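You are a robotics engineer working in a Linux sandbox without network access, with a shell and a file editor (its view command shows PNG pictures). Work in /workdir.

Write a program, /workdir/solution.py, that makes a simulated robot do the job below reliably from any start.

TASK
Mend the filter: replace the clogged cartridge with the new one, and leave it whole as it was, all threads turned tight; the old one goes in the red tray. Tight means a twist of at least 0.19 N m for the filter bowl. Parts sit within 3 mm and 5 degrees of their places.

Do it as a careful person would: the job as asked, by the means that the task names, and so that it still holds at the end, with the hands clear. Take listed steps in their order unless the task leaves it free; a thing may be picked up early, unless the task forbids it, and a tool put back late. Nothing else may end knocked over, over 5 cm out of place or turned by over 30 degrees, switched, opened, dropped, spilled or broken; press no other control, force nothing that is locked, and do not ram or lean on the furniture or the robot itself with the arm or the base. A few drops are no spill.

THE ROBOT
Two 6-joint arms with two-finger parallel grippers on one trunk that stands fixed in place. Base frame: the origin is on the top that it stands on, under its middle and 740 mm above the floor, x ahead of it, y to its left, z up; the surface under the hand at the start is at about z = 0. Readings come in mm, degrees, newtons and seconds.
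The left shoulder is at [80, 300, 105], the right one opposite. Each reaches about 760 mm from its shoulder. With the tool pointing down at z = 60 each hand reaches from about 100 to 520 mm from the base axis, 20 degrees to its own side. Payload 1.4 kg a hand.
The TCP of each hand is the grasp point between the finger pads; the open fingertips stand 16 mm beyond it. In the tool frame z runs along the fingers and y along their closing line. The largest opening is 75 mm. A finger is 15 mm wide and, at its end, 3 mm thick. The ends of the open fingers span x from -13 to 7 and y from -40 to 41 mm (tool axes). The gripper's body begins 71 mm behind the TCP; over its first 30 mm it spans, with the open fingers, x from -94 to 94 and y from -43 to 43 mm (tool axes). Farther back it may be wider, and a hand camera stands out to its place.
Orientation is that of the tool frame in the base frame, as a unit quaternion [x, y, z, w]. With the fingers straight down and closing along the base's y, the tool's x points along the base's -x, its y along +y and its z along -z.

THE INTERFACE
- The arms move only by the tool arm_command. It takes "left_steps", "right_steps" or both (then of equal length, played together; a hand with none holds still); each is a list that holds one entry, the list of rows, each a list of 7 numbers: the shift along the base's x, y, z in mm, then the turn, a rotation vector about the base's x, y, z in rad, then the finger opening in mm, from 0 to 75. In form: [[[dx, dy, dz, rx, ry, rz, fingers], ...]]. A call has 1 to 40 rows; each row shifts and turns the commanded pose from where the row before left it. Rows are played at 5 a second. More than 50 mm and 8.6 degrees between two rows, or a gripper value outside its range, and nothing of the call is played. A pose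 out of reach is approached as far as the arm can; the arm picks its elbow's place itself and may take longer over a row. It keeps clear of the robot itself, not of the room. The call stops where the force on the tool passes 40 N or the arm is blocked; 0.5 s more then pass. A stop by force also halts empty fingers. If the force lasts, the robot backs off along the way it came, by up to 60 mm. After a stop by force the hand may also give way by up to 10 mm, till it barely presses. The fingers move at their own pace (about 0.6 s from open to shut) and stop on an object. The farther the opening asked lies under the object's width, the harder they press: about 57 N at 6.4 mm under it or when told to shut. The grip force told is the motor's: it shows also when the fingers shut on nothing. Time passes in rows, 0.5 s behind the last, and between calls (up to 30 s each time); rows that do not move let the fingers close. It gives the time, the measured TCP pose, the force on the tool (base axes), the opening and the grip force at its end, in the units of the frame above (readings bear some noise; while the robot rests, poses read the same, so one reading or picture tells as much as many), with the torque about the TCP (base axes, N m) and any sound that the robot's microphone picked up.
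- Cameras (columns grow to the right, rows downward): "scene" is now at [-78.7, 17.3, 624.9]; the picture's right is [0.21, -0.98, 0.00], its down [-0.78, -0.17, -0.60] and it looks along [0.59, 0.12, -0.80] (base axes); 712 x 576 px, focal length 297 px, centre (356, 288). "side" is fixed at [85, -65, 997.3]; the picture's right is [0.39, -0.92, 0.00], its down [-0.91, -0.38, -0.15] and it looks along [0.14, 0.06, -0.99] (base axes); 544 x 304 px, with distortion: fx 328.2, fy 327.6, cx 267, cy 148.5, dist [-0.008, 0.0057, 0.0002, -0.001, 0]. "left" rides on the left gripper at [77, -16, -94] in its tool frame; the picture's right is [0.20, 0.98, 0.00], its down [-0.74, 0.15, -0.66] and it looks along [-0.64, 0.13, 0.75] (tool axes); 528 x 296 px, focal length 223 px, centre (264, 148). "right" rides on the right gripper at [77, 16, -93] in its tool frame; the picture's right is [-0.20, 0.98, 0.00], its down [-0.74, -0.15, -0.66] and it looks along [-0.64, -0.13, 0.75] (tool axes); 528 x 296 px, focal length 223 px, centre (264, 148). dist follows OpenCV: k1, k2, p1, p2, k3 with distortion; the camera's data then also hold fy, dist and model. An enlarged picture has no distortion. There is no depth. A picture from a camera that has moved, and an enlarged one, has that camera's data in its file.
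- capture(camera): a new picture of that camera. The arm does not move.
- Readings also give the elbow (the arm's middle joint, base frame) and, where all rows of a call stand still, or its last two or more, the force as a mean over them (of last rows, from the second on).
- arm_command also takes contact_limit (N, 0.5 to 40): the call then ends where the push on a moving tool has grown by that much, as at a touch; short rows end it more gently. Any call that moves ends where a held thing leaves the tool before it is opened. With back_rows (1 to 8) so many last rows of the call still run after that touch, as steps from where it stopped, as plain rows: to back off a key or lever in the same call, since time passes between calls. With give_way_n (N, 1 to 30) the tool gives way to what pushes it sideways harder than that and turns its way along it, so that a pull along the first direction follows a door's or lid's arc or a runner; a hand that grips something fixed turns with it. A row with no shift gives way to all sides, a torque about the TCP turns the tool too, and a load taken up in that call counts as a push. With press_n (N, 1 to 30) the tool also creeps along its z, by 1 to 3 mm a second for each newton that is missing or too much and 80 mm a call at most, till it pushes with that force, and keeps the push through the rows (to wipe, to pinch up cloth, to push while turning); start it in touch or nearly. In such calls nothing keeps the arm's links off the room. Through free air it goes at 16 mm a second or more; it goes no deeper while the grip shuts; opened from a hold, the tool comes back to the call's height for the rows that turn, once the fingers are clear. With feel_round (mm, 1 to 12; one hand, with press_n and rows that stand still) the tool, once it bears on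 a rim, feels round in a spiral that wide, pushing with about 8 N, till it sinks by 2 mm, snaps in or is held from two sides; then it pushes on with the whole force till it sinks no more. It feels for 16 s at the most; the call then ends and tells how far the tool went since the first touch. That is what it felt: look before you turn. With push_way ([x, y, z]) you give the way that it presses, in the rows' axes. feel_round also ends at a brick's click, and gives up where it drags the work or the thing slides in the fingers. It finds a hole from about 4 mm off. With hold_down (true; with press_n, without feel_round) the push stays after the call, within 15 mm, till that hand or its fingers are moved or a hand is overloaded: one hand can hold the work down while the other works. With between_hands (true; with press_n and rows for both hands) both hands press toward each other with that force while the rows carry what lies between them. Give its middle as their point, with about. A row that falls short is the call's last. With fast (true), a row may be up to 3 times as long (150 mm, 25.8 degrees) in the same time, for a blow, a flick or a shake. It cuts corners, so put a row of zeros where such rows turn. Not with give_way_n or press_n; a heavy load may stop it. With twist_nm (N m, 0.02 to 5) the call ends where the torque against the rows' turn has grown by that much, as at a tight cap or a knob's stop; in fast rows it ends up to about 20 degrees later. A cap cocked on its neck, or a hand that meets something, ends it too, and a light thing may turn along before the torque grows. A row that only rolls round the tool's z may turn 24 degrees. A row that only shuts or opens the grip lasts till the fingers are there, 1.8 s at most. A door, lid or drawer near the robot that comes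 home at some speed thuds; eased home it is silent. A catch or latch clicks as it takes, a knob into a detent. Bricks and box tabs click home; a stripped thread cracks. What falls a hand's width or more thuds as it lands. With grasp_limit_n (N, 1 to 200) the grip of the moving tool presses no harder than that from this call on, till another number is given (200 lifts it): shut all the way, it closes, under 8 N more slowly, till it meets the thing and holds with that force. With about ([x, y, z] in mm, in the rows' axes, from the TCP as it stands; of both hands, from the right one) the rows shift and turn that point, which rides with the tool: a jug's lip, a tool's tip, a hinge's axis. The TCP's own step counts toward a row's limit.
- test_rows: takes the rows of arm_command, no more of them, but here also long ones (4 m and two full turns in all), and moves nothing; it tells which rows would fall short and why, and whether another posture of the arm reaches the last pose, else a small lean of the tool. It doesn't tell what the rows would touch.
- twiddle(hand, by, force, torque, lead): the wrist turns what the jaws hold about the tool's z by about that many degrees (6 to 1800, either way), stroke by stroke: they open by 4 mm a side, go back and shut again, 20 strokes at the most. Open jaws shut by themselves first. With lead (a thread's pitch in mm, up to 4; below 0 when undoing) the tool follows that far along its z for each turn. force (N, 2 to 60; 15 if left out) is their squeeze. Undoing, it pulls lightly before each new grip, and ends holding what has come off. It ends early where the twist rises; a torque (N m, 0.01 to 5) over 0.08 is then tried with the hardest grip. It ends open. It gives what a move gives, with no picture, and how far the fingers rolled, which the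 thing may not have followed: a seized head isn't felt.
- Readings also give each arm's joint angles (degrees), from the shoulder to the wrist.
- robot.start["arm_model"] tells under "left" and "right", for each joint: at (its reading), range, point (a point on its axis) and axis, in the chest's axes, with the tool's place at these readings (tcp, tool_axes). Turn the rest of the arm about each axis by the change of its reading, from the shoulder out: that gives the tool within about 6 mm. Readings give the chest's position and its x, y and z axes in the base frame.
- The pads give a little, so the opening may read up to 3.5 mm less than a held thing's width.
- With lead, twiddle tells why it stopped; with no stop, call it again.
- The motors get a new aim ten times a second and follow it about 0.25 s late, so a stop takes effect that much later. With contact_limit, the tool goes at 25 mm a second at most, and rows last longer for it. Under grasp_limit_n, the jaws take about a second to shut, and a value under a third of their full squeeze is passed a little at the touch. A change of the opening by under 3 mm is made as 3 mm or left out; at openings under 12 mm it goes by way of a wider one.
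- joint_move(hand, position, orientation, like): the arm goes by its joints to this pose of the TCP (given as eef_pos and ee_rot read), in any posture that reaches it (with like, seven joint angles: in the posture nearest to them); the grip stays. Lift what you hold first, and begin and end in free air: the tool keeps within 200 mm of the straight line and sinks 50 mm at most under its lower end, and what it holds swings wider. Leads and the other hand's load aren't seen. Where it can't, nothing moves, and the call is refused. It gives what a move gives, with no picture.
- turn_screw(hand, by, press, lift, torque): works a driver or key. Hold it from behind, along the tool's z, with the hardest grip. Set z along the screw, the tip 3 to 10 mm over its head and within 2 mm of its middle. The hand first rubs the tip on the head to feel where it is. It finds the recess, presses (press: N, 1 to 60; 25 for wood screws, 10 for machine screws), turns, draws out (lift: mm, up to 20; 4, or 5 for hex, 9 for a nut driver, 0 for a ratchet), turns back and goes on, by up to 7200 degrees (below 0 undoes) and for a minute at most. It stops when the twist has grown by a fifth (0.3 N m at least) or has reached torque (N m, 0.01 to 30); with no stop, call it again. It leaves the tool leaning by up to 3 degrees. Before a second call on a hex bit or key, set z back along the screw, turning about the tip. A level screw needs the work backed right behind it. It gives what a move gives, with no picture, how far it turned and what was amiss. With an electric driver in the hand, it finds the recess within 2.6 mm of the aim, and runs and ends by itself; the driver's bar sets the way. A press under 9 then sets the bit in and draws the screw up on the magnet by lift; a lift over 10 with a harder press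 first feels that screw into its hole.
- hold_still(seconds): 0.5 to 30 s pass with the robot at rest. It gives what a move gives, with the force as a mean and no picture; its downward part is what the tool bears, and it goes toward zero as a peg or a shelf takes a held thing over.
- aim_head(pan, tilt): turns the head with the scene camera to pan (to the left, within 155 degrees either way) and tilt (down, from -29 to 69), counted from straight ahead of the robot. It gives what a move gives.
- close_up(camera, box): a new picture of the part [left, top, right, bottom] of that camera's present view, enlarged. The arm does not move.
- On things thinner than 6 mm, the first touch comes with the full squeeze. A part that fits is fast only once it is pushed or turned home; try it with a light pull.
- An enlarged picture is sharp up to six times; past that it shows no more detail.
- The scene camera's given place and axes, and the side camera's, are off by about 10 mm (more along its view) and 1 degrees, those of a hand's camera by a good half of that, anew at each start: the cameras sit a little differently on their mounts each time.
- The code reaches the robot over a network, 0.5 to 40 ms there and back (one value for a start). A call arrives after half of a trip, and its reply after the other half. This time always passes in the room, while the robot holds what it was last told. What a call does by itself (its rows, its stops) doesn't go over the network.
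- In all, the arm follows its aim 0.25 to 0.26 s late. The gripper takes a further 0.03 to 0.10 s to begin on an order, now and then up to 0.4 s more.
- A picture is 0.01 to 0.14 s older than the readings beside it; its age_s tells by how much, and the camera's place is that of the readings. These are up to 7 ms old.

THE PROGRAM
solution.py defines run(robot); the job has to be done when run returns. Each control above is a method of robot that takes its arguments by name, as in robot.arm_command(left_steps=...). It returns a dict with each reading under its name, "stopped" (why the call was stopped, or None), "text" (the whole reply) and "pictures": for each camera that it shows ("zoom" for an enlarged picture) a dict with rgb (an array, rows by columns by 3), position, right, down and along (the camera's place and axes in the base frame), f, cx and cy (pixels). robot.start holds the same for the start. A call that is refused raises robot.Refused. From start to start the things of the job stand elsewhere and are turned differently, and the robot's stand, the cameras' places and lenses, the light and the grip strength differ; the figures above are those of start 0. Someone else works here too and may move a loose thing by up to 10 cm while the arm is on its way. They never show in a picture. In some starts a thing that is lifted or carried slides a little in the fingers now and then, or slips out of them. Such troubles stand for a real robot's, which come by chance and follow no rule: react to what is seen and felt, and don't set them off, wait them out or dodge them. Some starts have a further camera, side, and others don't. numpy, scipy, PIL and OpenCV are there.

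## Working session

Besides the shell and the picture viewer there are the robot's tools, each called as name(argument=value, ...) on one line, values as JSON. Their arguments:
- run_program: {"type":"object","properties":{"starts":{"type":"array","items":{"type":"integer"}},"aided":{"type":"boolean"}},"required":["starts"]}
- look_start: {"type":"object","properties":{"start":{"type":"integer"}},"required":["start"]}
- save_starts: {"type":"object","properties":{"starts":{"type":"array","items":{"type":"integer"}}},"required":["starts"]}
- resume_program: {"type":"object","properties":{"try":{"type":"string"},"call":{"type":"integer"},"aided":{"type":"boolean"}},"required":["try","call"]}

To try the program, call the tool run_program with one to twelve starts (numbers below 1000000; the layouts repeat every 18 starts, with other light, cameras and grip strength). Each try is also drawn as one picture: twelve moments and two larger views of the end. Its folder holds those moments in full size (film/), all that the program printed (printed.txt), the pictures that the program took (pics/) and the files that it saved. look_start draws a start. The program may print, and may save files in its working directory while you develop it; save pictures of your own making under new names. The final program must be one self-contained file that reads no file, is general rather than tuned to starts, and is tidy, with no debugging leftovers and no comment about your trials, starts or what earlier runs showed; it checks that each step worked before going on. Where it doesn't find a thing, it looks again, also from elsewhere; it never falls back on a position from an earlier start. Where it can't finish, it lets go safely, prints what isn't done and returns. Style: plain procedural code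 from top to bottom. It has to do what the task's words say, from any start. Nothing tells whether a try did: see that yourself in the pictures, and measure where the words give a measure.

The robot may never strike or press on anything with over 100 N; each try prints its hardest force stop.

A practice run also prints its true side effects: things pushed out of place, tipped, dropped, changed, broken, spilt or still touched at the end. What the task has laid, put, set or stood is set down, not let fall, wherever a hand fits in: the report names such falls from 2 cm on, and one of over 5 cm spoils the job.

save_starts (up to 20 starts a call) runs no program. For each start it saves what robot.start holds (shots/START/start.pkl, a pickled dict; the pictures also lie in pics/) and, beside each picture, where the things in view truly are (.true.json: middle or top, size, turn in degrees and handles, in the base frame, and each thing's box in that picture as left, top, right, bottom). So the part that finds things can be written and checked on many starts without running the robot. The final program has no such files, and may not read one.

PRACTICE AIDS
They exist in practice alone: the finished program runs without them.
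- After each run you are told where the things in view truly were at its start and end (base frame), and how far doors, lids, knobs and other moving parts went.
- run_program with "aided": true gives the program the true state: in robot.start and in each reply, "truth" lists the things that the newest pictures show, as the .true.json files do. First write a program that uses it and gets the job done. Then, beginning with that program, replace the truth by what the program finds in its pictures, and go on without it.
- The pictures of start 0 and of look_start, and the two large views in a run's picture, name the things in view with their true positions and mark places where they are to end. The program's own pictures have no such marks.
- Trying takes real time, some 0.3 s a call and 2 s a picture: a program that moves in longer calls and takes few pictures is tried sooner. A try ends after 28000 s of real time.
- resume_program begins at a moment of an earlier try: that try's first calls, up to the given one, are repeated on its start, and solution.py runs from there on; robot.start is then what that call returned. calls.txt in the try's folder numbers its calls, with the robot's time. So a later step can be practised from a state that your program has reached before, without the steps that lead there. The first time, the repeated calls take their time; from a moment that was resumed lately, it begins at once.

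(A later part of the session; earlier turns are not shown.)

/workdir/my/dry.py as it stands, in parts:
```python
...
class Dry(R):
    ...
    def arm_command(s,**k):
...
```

```bash
cd /workdir && grep -n "def \|0\.35\|0\.4\b" solution.py | sed -n 1,200p
```

```text
32:ARM_ERRORS = np.r_[5, 5, 4, 1.5, 1.2, 1.2, 2.5, 2.5, 2.5, 1.2, 1.5, 1, 0.8, 0.6, 0.4]  # shift, joint offsets, gains
44:def turn(axis, degrees):
51:def turn_by(vector):
56:def turn_between(new, old):
60:def aligning(way, goal):
66:def frame(origin=(0, 0, 0), axes=np.eye(3)):
72:def inverse(pose):
76:def carry(pose, points):
80:def above(pose, height):
84:def tool_axes(heading, lean=0.0):
89:def flipped(part):
93:def camera_pose(picture):
98:def read_pose(hand):
105:def forward(hand, joints):
117:def solve(hand, pose, joints):
129:def bearing(hand, point):
134:def joints_for(hand, pose, near=None):
142:def margin(hand, joints):
148:def leeway(hand, joints):
160:def true_pose(hand, joints, x=None):
167:def place(name, x=None, known=None):
182:def holders(name):
189:def riders(name):
198:def other(hand):
202:def doubt(name, spread, pivot=None):
210:def assume(name, pose, holder, spread, pivot=None):
217:def take_reply(reply):
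225:def forget():
237:def begin(robot):
258:def lathe(*profile):
263:def box(xs, ys, zs):
267:def solid(points, cue=None, layer=0, front=None):
273:def cartridge(radius, pleats, rings):
274:    pieces = [solid(lathe((radius - 0.4, 4), (radius - 0.4, 66)), pleats, 5)]
281:def build_shapes():
307:def solids(name):
323:def width(hand):
329:def project(picture, points):
333:def cue_image(picture, cue, blur):
343:                            "rust": (0.4 * np.minimum(warmth, 0.15) - 0.03 * light
352:def sample(image, pixels):
358:def in_view(picture, names, x=None):
365:def outline(picture, names, gap, x=None):
403:def edge_offsets(picture, line, reach):
423:def best_shift(picture, line, reach):
438:def observe(picture, names, hunt=0, enough=0.5):
475:def take_picture(camera, points=None):
492:def on_plane(picture, pixels, height):
502:def held_by(hand):
506:def holding(hand):
510:def rims(parts):
515:def skin(hand, opening, load=True):
527:def posts(hand, without=()):
544:def room(points, things):
550:def in_tray(points):
554:def ground(points):
561:def relief(points):
568:def possible(hand, pose, rise, without, opening, gap=8):
579:def row_between(old, new, opening):
583:def drive(paths, pace=1.0, **options):
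621:def must(stopped):
626:def straight(hand, pose, count):
640:def yielding(hand, force):
646:def glide(hand, pose, pace=0.5):
652:def press(hand, force):
656:def reach(hand, pose, within=1.2):
670:def step_up(hand, joints):
682:def skim(hand, path, points, things):
695:def travel(hand, pose):
722:def set_fingers(hand, opening, force=200):
728:def rest(hand):
738:def blobs(picture, cue, level):
743:def around(name, border):
749:def fit(picture, name, groups, holder, spread, pivot=None, hunt=24, enough=0.45):
768:def find_filter():
775:            assume("head", frame((-44.5, 0, 0)), "board", [0.6, 0.6, 0.01, 0.01, 0.01, 0.4])
777:                observe(take_picture("scene", around("board", 10)), riders("board"), enough=0.4)
782:def find_tray(camera):
794:def look(hand):
803:def face_filter(hand, swing, back, height, lean):
815:def look_from(hand, *view):
819:def calibrate(hand):
840:def upright(part):
844:def lying(part):
848:def spins(part, pose):
853:def masked_cue(picture, part):
866:def stand_out(picture, image, part, middles, axis):
882:def bench_spots():
888:def likely_poses(picture, part):
909:def propped(part, pose):
922:def look_at(camera, part, poses=None, enough=0.45):
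935:def tell_side(part):
944:def look_on_head(camera, part, enough=0.4):
952:def look_in_hand(hand, part):
960:    return fit(picture, part, [[grip], moved], hand, [2, 0.7, 2.5, 1, 3, 2], pivot, 12, 0.4)
963:def lose(part):
967:def find_part(camera, part, enough):
982:def search(name):
1002:def base_of(part):
1007:def symmetric(part):
1011:def crosswise(grip):
1016:def breadth(part, grip):
1020:def span(part, grip, play=26):
1024:def pinch_pose(point, heading, lean):
1029:def stance(part):
1040:def ways_to_grip(hand, part):
1062:def hover_height(part):
1066:def failures(hand, pose):
1071:def plan_grip(part, rise, hands, goal=None):
1089:def pick(part, rise, hands, goal=None):
1126:def take_in_hand(hand, part):
1135:def resting(part, axes, spot):
1143:def release_pose(part, grip, spot, heading):
1147:def plan_release(hand, part, grip, spot, rise, spare=0):
1158:def grip_of(part):
1162:def hover_over(part, spot, rise):
1172:def let_go(part, holder, pose):
1180:def set_down(part, holder, spot):
1204:def park(part):
1224:def ease(hand, pose):
1233:def plan_meeting(hand, end):
1255:def meet(hand, part):
1278:def back_off(hand, distance):
1282:def pull_apart(hand, part):
1303:def stand_up(part):
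1325:TIGHT = 0.4  # N m as read at the wrist, friction included
1328:def turning_pose(hand, height, swing):
1333:def swing_to(hand, height, swing, pace, **options):
1344:def over_bowl(hand, height):
1351:def straddle():
1368:def grip_bowl(hand, height, swing):
1376:def leave_bowl(hand, height):
1384:def unscrew():
1405:def twist(hand):
1409:def tighten_on(hand, height):
1422:def screw_down():
1450:def seated(part, height=None):
1458:def dipped(pose, ahead, height, tilt):
1464:def hook_on(hand, pose):
1476:def lower_in(hand, part, pose):
1487:def press_home(hand, part, pose):
1490:        if place(hand)[2, 3] < pose[2, 3] - 8 - 0.4 * force:
1497:def level_cap(hand):
1511:def fit_part(part, height):
1534:def by_distance(name):
1540:def cap_on_old():
1544:def survey():
1566:def withdraw(hand):
1576:def empty_hands():
1591:def take_stock():
1596:    if observe(take_picture("scene", around("board", 10)), riders("board"), enough=0.4) < 0.4 and not find_filter():
1616:def remove_bowl():
1625:def remove_cap():
1641:def discarded():
1645:def discard_old():
1651:def mend():
1669:def not_done():
1677:def give_up():
1692:def work():
1712:def run(robot):
```

```bash
cd /workdir && md5sum solution.py final_solution.py && sed -n 1322,1448p solution.py
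```

```text
c9b3898c5770f040702d92d66e6e68ea  solution.py
c9b3898c5770f040702d92d66e6e68ea  final_solution.py
STROKE = 70  # the hand turns from this far on one side to as far on the other
SINK = 1.2  # how far the bowl goes along its thread in a stroke
PULL = 9  # how far the hand is told to rise while it unscrews; the soft arm makes a light pull of it
TIGHT = 0.4  # N m as read at the wrist, friction included


def turning_pose(hand, height, swing):
    centre = place("head")[:3, 3]
    return frame(centre + height * UP, tool_axes(bearing(hand, centre) + swing))


def swing_to(hand, height, swing, pace, **options):
    """Turn the upright hand about the filter's axis."""
    now = true_pose(hand, S[hand]["goal"])
    start = np.array([now[2, 3], turn_between(now, turning_pose(hand, height, 0))[2]])
    path = [S[hand]["goal"]]
    for between in np.linspace(start, (height, swing), int(abs(swing - start[1]) / 10) + 2)[1:]:
        path.append(joints_for(hand, turning_pose(hand, *between), path[-1]))
    S[hand]["goal"] = path[-1]
    return drive({hand: np.array(path[1:]) + S[hand]["lead"]}, pace, **options)


def over_bowl(hand, height):
    """The most upright pose that the hand can take at this height over the filter."""
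    centre = place("head")[:3, 3]
    poses = [pinch_pose(centre + height * UP, bearing(hand, centre), lean) for lean in range(45)]
    return next((pose for pose in poses if margin(hand, joints_for(hand, pose)) > 2), poses[-1])


def straddle():
    """Bring the better placed hand's open fingers down round the bowl. Gives the hand and its height."""
    _, hand, height = max((min(6, *(margin(hand, joints_for(hand, turning_pose(hand, height + 10, swing)))
                                    for swing in (-STROKE, 0, STROKE))) + 0.1 * height, hand, height)
                          for hand in HANDS for height in (90, 93, 96))
    rest(other(hand))
    set_fingers(hand, 75)
    travel(hand, over_bowl(hand, 175))
    if not (look(hand) and look_on_head(hand, "bowl")):
        raise Trouble("the bowl was not seen on the filter")
    reach(hand, over_bowl(hand, 158), 2)
    reach(hand, over_bowl(hand, 125), 2)
    reach(hand, turning_pose(hand, height + 5, 0), 2)
    look(hand)
    return hand, height


def grip_bowl(hand, height, swing):
    must(swing_to(hand, height, swing, 1.25))
    reach(hand, turning_pose(hand, height, swing), 1.8)
    set_fingers(hand, 0, 35)
    if abs(width(hand) - 55) > 4:
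        raise Trouble("the fingers missed the bowl")


def leave_bowl(hand, height):
    set_fingers(hand, 75)
    must(swing_to(hand, height + 5, 0, 1.25))
    glide(hand, over_bowl(hand, 125))
    glide(hand, over_bowl(hand, 175))
    look(hand)


def unscrew():
    """Turn the bowl back, pulling lightly, till it rises from its thread."""
    hand, height = straddle()
    for stroke in range(16):
        grip_bowl(hand, height, -STROKE)
        low = place(hand)[2, 3]
        must(swing_to(hand, low + PULL, -STROKE, 0.5))
        blocked = swing_to(hand, low + PULL, STROKE, 1.0 if stroke else 0.5, twist_nm=0.65)
        if blocked or place(hand)[2, 3] > low + SINK + 1.5:
            pose = true_pose(hand, S[hand]["goal"])
            glide(hand, above(pose, low + PULL + 4 - pose[2, 3]))
            free = place(hand)[2, 3] > low + 6
            glide(hand, above(pose, low - pose[2, 3]))
            if free:
                S["thread"] = "free"
                assume("bowl", frame(THREAD_START * UP), "head", [0.5, 0.5, 1, 0.5, 0.5, 2])
                return leave_bowl(hand, height)
        set_fingers(hand, 75)
    raise Trouble("the bowl does not come loose")


def twist(hand):
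    return S["reply"][hand + "_wrist_torque"][2]


def tighten_on(hand, height):
    """Finish a stroke in small steps. Gives whether the bowl became tight."""
    swing = turn_between(place(hand), turning_pose(hand, height, 0))[2]
    while swing > -STROKE - 2:
        swing -= 3 if twist(hand) > 0.15 else 8
        must(swing_to(hand, height, swing, 0.5))
        if twist(hand) > TIGHT:
            take_reply(S["robot"].hold_still(seconds=0.5))
            if twist(hand) > TIGHT - 0.05:
                return True
    return False


def screw_down():
    """Gives whether the bowl went down its thread and became tight."""
    hand, height = straddle()
    S["thread"] = "started"
    for stroke in range(16):
        level = height + max(SINK, 5 - SINK * stroke)
        grip_bowl(hand, level, STROKE)
        if swing_to(hand, level - SINK, -STROKE, 0.8, twist_nm=0.17) and tighten_on(hand, level - SINK):
            leave_bowl(hand, height)
            if not (look_on_head(hand, "bowl") and seated("bowl")):
                rest(hand)
                if not (look_on_head("scene", "bowl") and seated("bowl")):
                    return False
            S["thread"] = "tight"
            return True
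        set_fingers(hand, 75)
    leave_bowl(hand, height)
    return False


# ---------------------------------------------------------------- fitting the parts

CLEAR = {"new": 20, "cap": 17, "bowl": 72}  # how far over its place a part is still free
PUSHES = {"new": (3, 7, 12), "cap": (3, 7, 12, 17, 22, 27), "bowl": (3, 5)}
AIM = (-0.5, -0.7)  # how far ahead and to the left of the filter's axis a part in its place appears to be
MISSES = ((0, 0), (0, 0), (-1.6, 0), (0.8, -1.4), (0.8, 1.4), (-1.2, -2), (-1.2, 2), (2.3, 0))
```

```bash
cd /workdir && for s in 5407:352 5402:426 5401:336 5409:365; do d=runs/059_start${s%:*}; n=${s#*:}; echo "== $d $n"; ls $d; awk -v n=$n '{k=$1+0; if (k>=n-4 && k<=n+2) print substr($0,1,220)}' $d/calls.txt; done
```

```text
== runs/059_start5407 352
calls.txt
film
film.png
pics
printed.txt
solution.py
348 505.1 s arm_command
349 505.9 s arm_command
350 506.6 s arm_command
351 507.6 s hold_still
352 508.9 s arm_command
353 510.6 s arm_command
354 511.7 s arm_command
== runs/059_start5402 426
calls.txt
film
film.png
pics
printed.txt
solution.py
422 679.8 s arm_command
423 680.6 s arm_command
424 681.3 s arm_command
425 682.4 s hold_still
426 683.5 s arm_command
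427 685.2 s arm_command
428 686.4 s arm_command
== runs/059_start5401 336
calls.txt
film
film.png
pics
printed.txt
solution.py
332 485.9 s arm_command
333 486.6 s arm_command
334 487.4 s arm_command
335 488.4 s hold_still
336 489.5 s arm_command
337 491.4 s arm_command
338 492.6 s arm_command
== runs/059_start5409 365
calls.txt
film
film.png
pics
printed.txt
solution.py
361 514.2 s arm_command
362 515.0 s arm_command
363 515.7 s arm_command
364 516.7 s hold_still
365 517.9 s arm_command
366 519.8 s arm_command
367 521.0 s arm_command
```

```bash
cd /workdir && cat > my/measure_tight.py <<'EOF'
import numpy as np
from scipy.spatial.transform import Rotation


def run(robot):
    start = robot.start
    hand = max(("left", "right"), key=lambda h: -abs(start[h + "_eef_pos"][2] - 90) + 50 * (abs(Rotation.from_quat(start[h + "_ee_rot"]).as_matrix()[2, 2]) > 0.98))
    print("hand", hand, start["left_eef_pos"], start["right_eef_pos"], start[hand + "_grip_width"])
    first = Rotation.from_quat(start[hand + "_ee_rot"])

    def step(degrees, fingers, **options):
        rows = [[0, 0, 0, 0, 0, np.radians(degrees), fingers], [0, 0, 0, 0, 0, 0, fingers], [0, 0, 0, 0, 0, 0, fingers]]
        reply = robot.arm_command(**{hand + "_steps": [rows]}, **options)
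        yaw = np.degrees((Rotation.from_quat(reply[hand + "_ee_rot"]) * first.inv()).as_rotvec()[2])
        return yaw, reply[hand + "_wrist_torque"][2], reply[hand + "_grip_width"]

    print("open fingers, undoing way")
    for _ in range(5):
        print("  yaw %.1f torque %.3f width %.1f" % step(2, 75))
    step(0, 0, grasp_limit_n=45)
    step(0, 0)
    print("shut, undoing way")
    for _ in range(22):
        print("  yaw %.1f torque %.3f width %.1f" % step(2, 0))
    step(0, 75)
EOF
cp my/measure_tight.py solution.py
```

```text
(no output)
```

resume_program(try="059_start5407", call=352)

```text
start 5407: the program ran to its end; ended at 543 s after 30 calls; force stops 0; side effects: none; picture: runs/060_start5407/film.png
truly, at the start (base frame, mm): new cartridge middle [246.0, -207.0, 47.0], turned 12.0 degrees; centring cap middle [250.0, 50.0, 126.0], turned -90.0 degrees; filter bowl middle [250.0, 50.0, 98.0], turned -90.0 degrees; clogged cartridge middle [250.0, 50.0, 91.0], turned -90.0 degrees; scrap tray top [260.0, 255.0, 16.0], turned -90.0 degrees; teal t-shirt middle [389.0, -358.0, 29.0], its own corners (two of the hem, then the upper outer ends) [[443.0, -342.0, 1.0], [431.0, -405.0, 1.0], [397.0, -458.0, 2.0], [344.0, -342.0, 1.0]], the middle of its top edge [394.0, -412.0, 27.0], 21% lying open; red tray middle [260.0, 255.0, 27.0], turned -90.0 degrees; yellow t-shirt middle [476.0, 506.0, 35.0], its own corners (two of the hem, then the upper outer ends) [[572.0, 520.0, 2.0], [485.0, 540.0, 2.0], [400.0, 573.0, 1.0], [515.0, 419.0, 1.0]], the middle of its top edge [390.0, 456.0, 9.0], 22% lying open; filter parts board middle [295.0, 50.0, 12.0], turned -90.0 degrees; filter head middle [250.0, 50.0, 42.0], turned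 -90.0 degrees; filter leaflet middle [567.0, 43.0, 133.0], turned -89.0 degrees
truly, at the end (base frame, mm): new cartridge middle [250.0, 50.0, 91.0], turned -32.0 degrees; centring cap middle [249.0, 50.0, 126.0], turned -169.0 degrees; filter bowl middle [250.0, 50.0, 98.0], turned -157.0 degrees; clogged cartridge middle [257.0, 256.0, 51.0], turned 137.0 degrees; scrap tray top [260.0, 255.0, 16.0], turned -90.0 degrees; filter head middle [250.0, 50.0, 42.0], turned -90.0 degrees; filter parts board middle [295.0, 50.0, 12.0], turned -90.0 degrees; red tray middle [260.0, 255.0, 27.0], turned -90.0 degrees; teal t-shirt middle [389.0, -358.0, 29.0], its own corners (two of the hem, then the upper outer ends) [[443.0, -342.0, 1.0], [431.0, -405.0, 1.0], [397.0, -458.0, 2.0], [344.0, -342.0, 1.0]], the middle of its top edge [394.0, -412.0, 27.0], 21% lying open; filter leaflet middle [567.0, 43.0, 133.0], turned -89.0 degrees
hand left [244.6, 42.4, 97.9] [284.8, -361.5, 242.3] 75.0
open fingers, undoing way
  yaw 1.1 torque -0.010 width 75.0
  yaw 2.7 torque -0.030 width 75.0
  yaw 4.7 torque 0.010 width 75.0
  yaw 6.8 torque 0.010 width 75.0
  yaw 8.4 torque 0.000 width 75.0
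shut, undoing way
  yaw 8.7 torque -0.290 width 55.2
  yaw 9.8 torque -0.300 width 55.2
  yaw 11.8 torque -0.330 width 55.2
  yaw 13.9 torque -0.330 width 55.2
  yaw 15.8 torque -0.310 width 55.2
  yaw 18.0 torque -0.300 width 55.2
  yaw 20.1 torque -0.290 width 55.2
  yaw 22.6 torque -0.240 width 55.2
  yaw 24.5 torque -0.200 width 55.2
  yaw 26.9 torque -0.200 width 55.2
  yaw 29.0 torque -0.160 width 55.2
  yaw 30.8 torque -0.120 width 55.2
  yaw 33.0 torque -0.140 width 55.2
  yaw 35.2 torque -0.090 width 55.2
  yaw 37.8 torque -0.070 width 55.2
  yaw 39.8 torque -0.040 width 55.2
  yaw 41.8 torque -0.070 width 55.2
  yaw 43.8 torque -0.070 width 55.2
  yaw 45.9 torque -0.070 width 55.2
  yaw 47.9 torque -0.050 width 55.2
  yaw 49.9 torque -0.060 width 55.2
  yaw 52.0 torque -0.090 width 55.2
```

resume_program(try="059_start5401", call=336)

```text
start 5401: the program ran to its end; ended at 524 s after 30 calls; force stops 0; side effects: none; picture: runs/061_start5401/film.png
truly, at the start (base frame, mm): new cartridge middle [303.0, -250.0, 47.0], turned -54.0 degrees; centring cap middle [300.0, 0.0, 126.0], turned -90.0 degrees; filter bowl middle [300.0, 0.0, 98.0], turned -90.0 degrees; clogged cartridge middle [300.0, 0.0, 91.0], turned -90.0 degrees; scrap tray top [310.0, 205.0, 16.0], turned -90.0 degrees; teal t-shirt middle [439.0, -408.0, 29.0], its own corners (two of the hem, then the upper outer ends) [[493.0, -392.0, 1.0], [481.0, -455.0, 1.0], [447.0, -508.0, 2.0], [394.0, -392.0, 1.0]], the middle of its top edge [444.0, -462.0, 27.0], 21% lying open; red tray middle [310.0, 205.0, 27.0], turned -90.0 degrees; yellow t-shirt middle [526.0, 456.0, 35.0], its own corners (two of the hem, then the upper outer ends) [[622.0, 470.0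, 2.0], [535.0, 490.0, 2.0], [450.0, 523.0, 1.0], [565.0, 369.0, 1.0]], the middle of its top edge [440.0, 406.0, 9.0], 22% lying open; filter parts board middle [345.0, 0.0, 12.0], turned -90.0 degrees; filter head middle [300.0, 0.0, 42.0], turned -90.0 degrees; filter leaflet middle [620.0, 16.0, 133.0], turned -87.0 degrees
truly, at the end (base frame, mm): new cartridge middle [301.0, 1.0, 91.0], turned -16.0 degrees; centring cap middle [300.0, 0.0, 126.0], turned -87.0 degrees; filter bowl middle [300.0, 0.0, 98.0], turned -11.0 degrees; clogged cartridge middle [311.0, 204.0, 51.0], turned 130.0 degrees; scrap tray top [310.0, 205.0, 16.0], turned -90.0 degrees; filter head middle [300.0, 0.0, 42.0], turned -90.0 degrees; filter parts board middle [345.0, 0.0, 12.0], turned -90.0 degrees; red tray middle [310.0, 205.0, 27.0], turned -90.0 degrees; filter leaflet middle [620.0, 16.0, 133.0], turned -87.0 degrees; yellow t-shirt middle [526.0, 456.0, 35.0], its own corners (two of the hem, then the upper outer ends) [[622.0, 470.0, 2.0], [535.0, 490.0, 2.0], [450.0, 523.0, 1.0], [565.0, 369.0, 1.0]], the middle of its top edge [440.0, 406.0, 9.0], 22% lying open; teal t-shirt middle [439.0, -408.0, 29.0], its own corners (two of the hem, then the upper outer ends) [[493.0, -392.0, 1.0], [481.0, -455.0, 1.0], [447.0, -508.0, 2.0], [394.0, -392.0, 1.0]], the middle of its top edge [444.0, -462.0, 27.0], 21% lying open
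hand right [274.8, 356.3, 232.7] [302.6, -10.8, 90.8] 74.7
open fingers, undoing way
  yaw 1.0 torque -0.050 width 74.7
  yaw 2.7 torque -0.040 width 74.7
  yaw 4.9 torque 0.020 width 74.7
  yaw 6.7 torque -0.010 width 74.7
  yaw 8.8 torque -0.010 width 74.7
shut, undoing way
  yaw 9.4 torque -0.180 width 54.9
  yaw 10.8 torque -0.390 width 54.9
  yaw 12.7 torque -0.320 width 54.9
  yaw 14.3 torque -0.290 width 54.9
  yaw 16.3 torque -0.290 width 54.9
  yaw 19.0 torque -0.310 width 54.9
  yaw 20.9 torque -0.280 width 54.9
  yaw 23.2 torque -0.270 width 54.9
  yaw 25.4 torque -0.190 width 54.9
  yaw 27.0 torque -0.230 width 54.9
  yaw 29.1 torque -0.130 width 54.9
  yaw 31.5 torque -0.140 width 54.9
  yaw 33.9 torque -0.160 width 54.9
  yaw 36.0 torque -0.040 width 54.9
  yaw 38.3 torque -0.100 width 54.9
  yaw 40.4 torque -0.070 width 54.9
  yaw 42.3 torque -0.030 width 54.9
  yaw 44.4 torque -0.040 width 54.9
  yaw 46.4 torque -0.050 width 54.9
  yaw 48.4 torque -0.080 width 54.9
  yaw 50.2 torque -0.060 width 54.9
  yaw 52.2 torque -0.040 width 54.9
```

```bash
cd /workdir && cp final_solution.py solution.py && md5sum solution.py && ls -dt runs/* | head -3 && for d in $(ls -dt runs/* | head -2); do echo == $d; cat $d/printed.txt; done
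```

```text
c9b3898c5770f040702d92d66e6e68ea  solution.py
runs/061_start5401
runs/060_start5407
runs/059_start5402
== runs/061_start5401
hand right [274.8, 356.3, 232.7] [302.6, -10.8, 90.8] 74.7
open fingers, undoing way
  yaw 1.0 torque -0.050 width 74.7
  yaw 2.7 torque -0.040 width 74.7
  yaw 4.9 torque 0.020 width 74.7
  yaw 6.7 torque -0.010 width 74.7
  yaw 8.8 torque -0.010 width 74.7
shut, undoing way
  yaw 9.4 torque -0.180 width 54.9
  yaw 10.8 torque -0.390 width 54.9
  yaw 12.7 torque -0.320 width 54.9
  yaw 14.3 torque -0.290 width 54.9
  yaw 16.3 torque -0.290 width 54.9
  yaw 19.0 torque -0.310 width 54.9
  yaw 20.9 torque -0.280 width 54.9
  yaw 23.2 torque -0.270 width 54.9
  yaw 25.4 torque -0.190 width 54.9
  yaw 27.0 torque -0.230 width 54.9
  yaw 29.1 torque -0.130 width 54.9
  yaw 31.5 torque -0.140 width 54.9
  yaw 33.9 torque -0.160 width 54.9
  yaw 36.0 torque -0.040 width 54.9
  yaw 38.3 torque -0.100 width 54.9
  yaw 40.4 torque -0.070 width 54.9
  yaw 42.3 torque -0.030 width 54.9
  yaw 44.4 torque -0.040 width 54.9
  yaw 46.4 torque -0.050 width 54.9
  yaw 48.4 torque -0.080 width 54.9
  yaw 50.2 torque -0.060 width 54.9
  yaw 52.2 torque -0.040 width 54.9
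== runs/060_start5407
hand left [244.6, 42.4, 97.9] [284.8, -361.5, 242.3] 75.0
open fingers, undoing way
  yaw 1.1 torque -0.010 width 75.0
  yaw 2.7 torque -0.030 width 75.0
  yaw 4.7 torque 0.010 width 75.0
  yaw 6.8 torque 0.010 width 75.0
  yaw 8.4 torque 0.000 width 75.0
shut, undoing way
  yaw 8.7 torque -0.290 width 55.2
  yaw 9.8 torque -0.300 width 55.2
  yaw 11.8 torque -0.330 width 55.2
  yaw 13.9 torque -0.330 width 55.2
  yaw 15.8 torque -0.310 width 55.2
  yaw 18.0 torque -0.300 width 55.2
  yaw 20.1 torque -0.290 width 55.2
  yaw 22.6 torque -0.240 width 55.2
  yaw 24.5 torque -0.200 width 55.2
  yaw 26.9 torque -0.200 width 55.2
  yaw 29.0 torque -0.160 width 55.2
  yaw 30.8 torque -0.120 width 55.2
  yaw 33.0 torque -0.140 width 55.2
  yaw 35.2 torque -0.090 width 55.2
  yaw 37.8 torque -0.070 width 55.2
  yaw 39.8 torque -0.040 width 55.2
  yaw 41.8 torque -0.070 width 55.2
  yaw 43.8 torque -0.070 width 55.2
  yaw 45.9 torque -0.070 width 55.2
  yaw 47.9 torque -0.050 width 55.2
  yaw 49.9 torque -0.060 width 55.2
  yaw 52.0 torque -0.090 width 55.2
```

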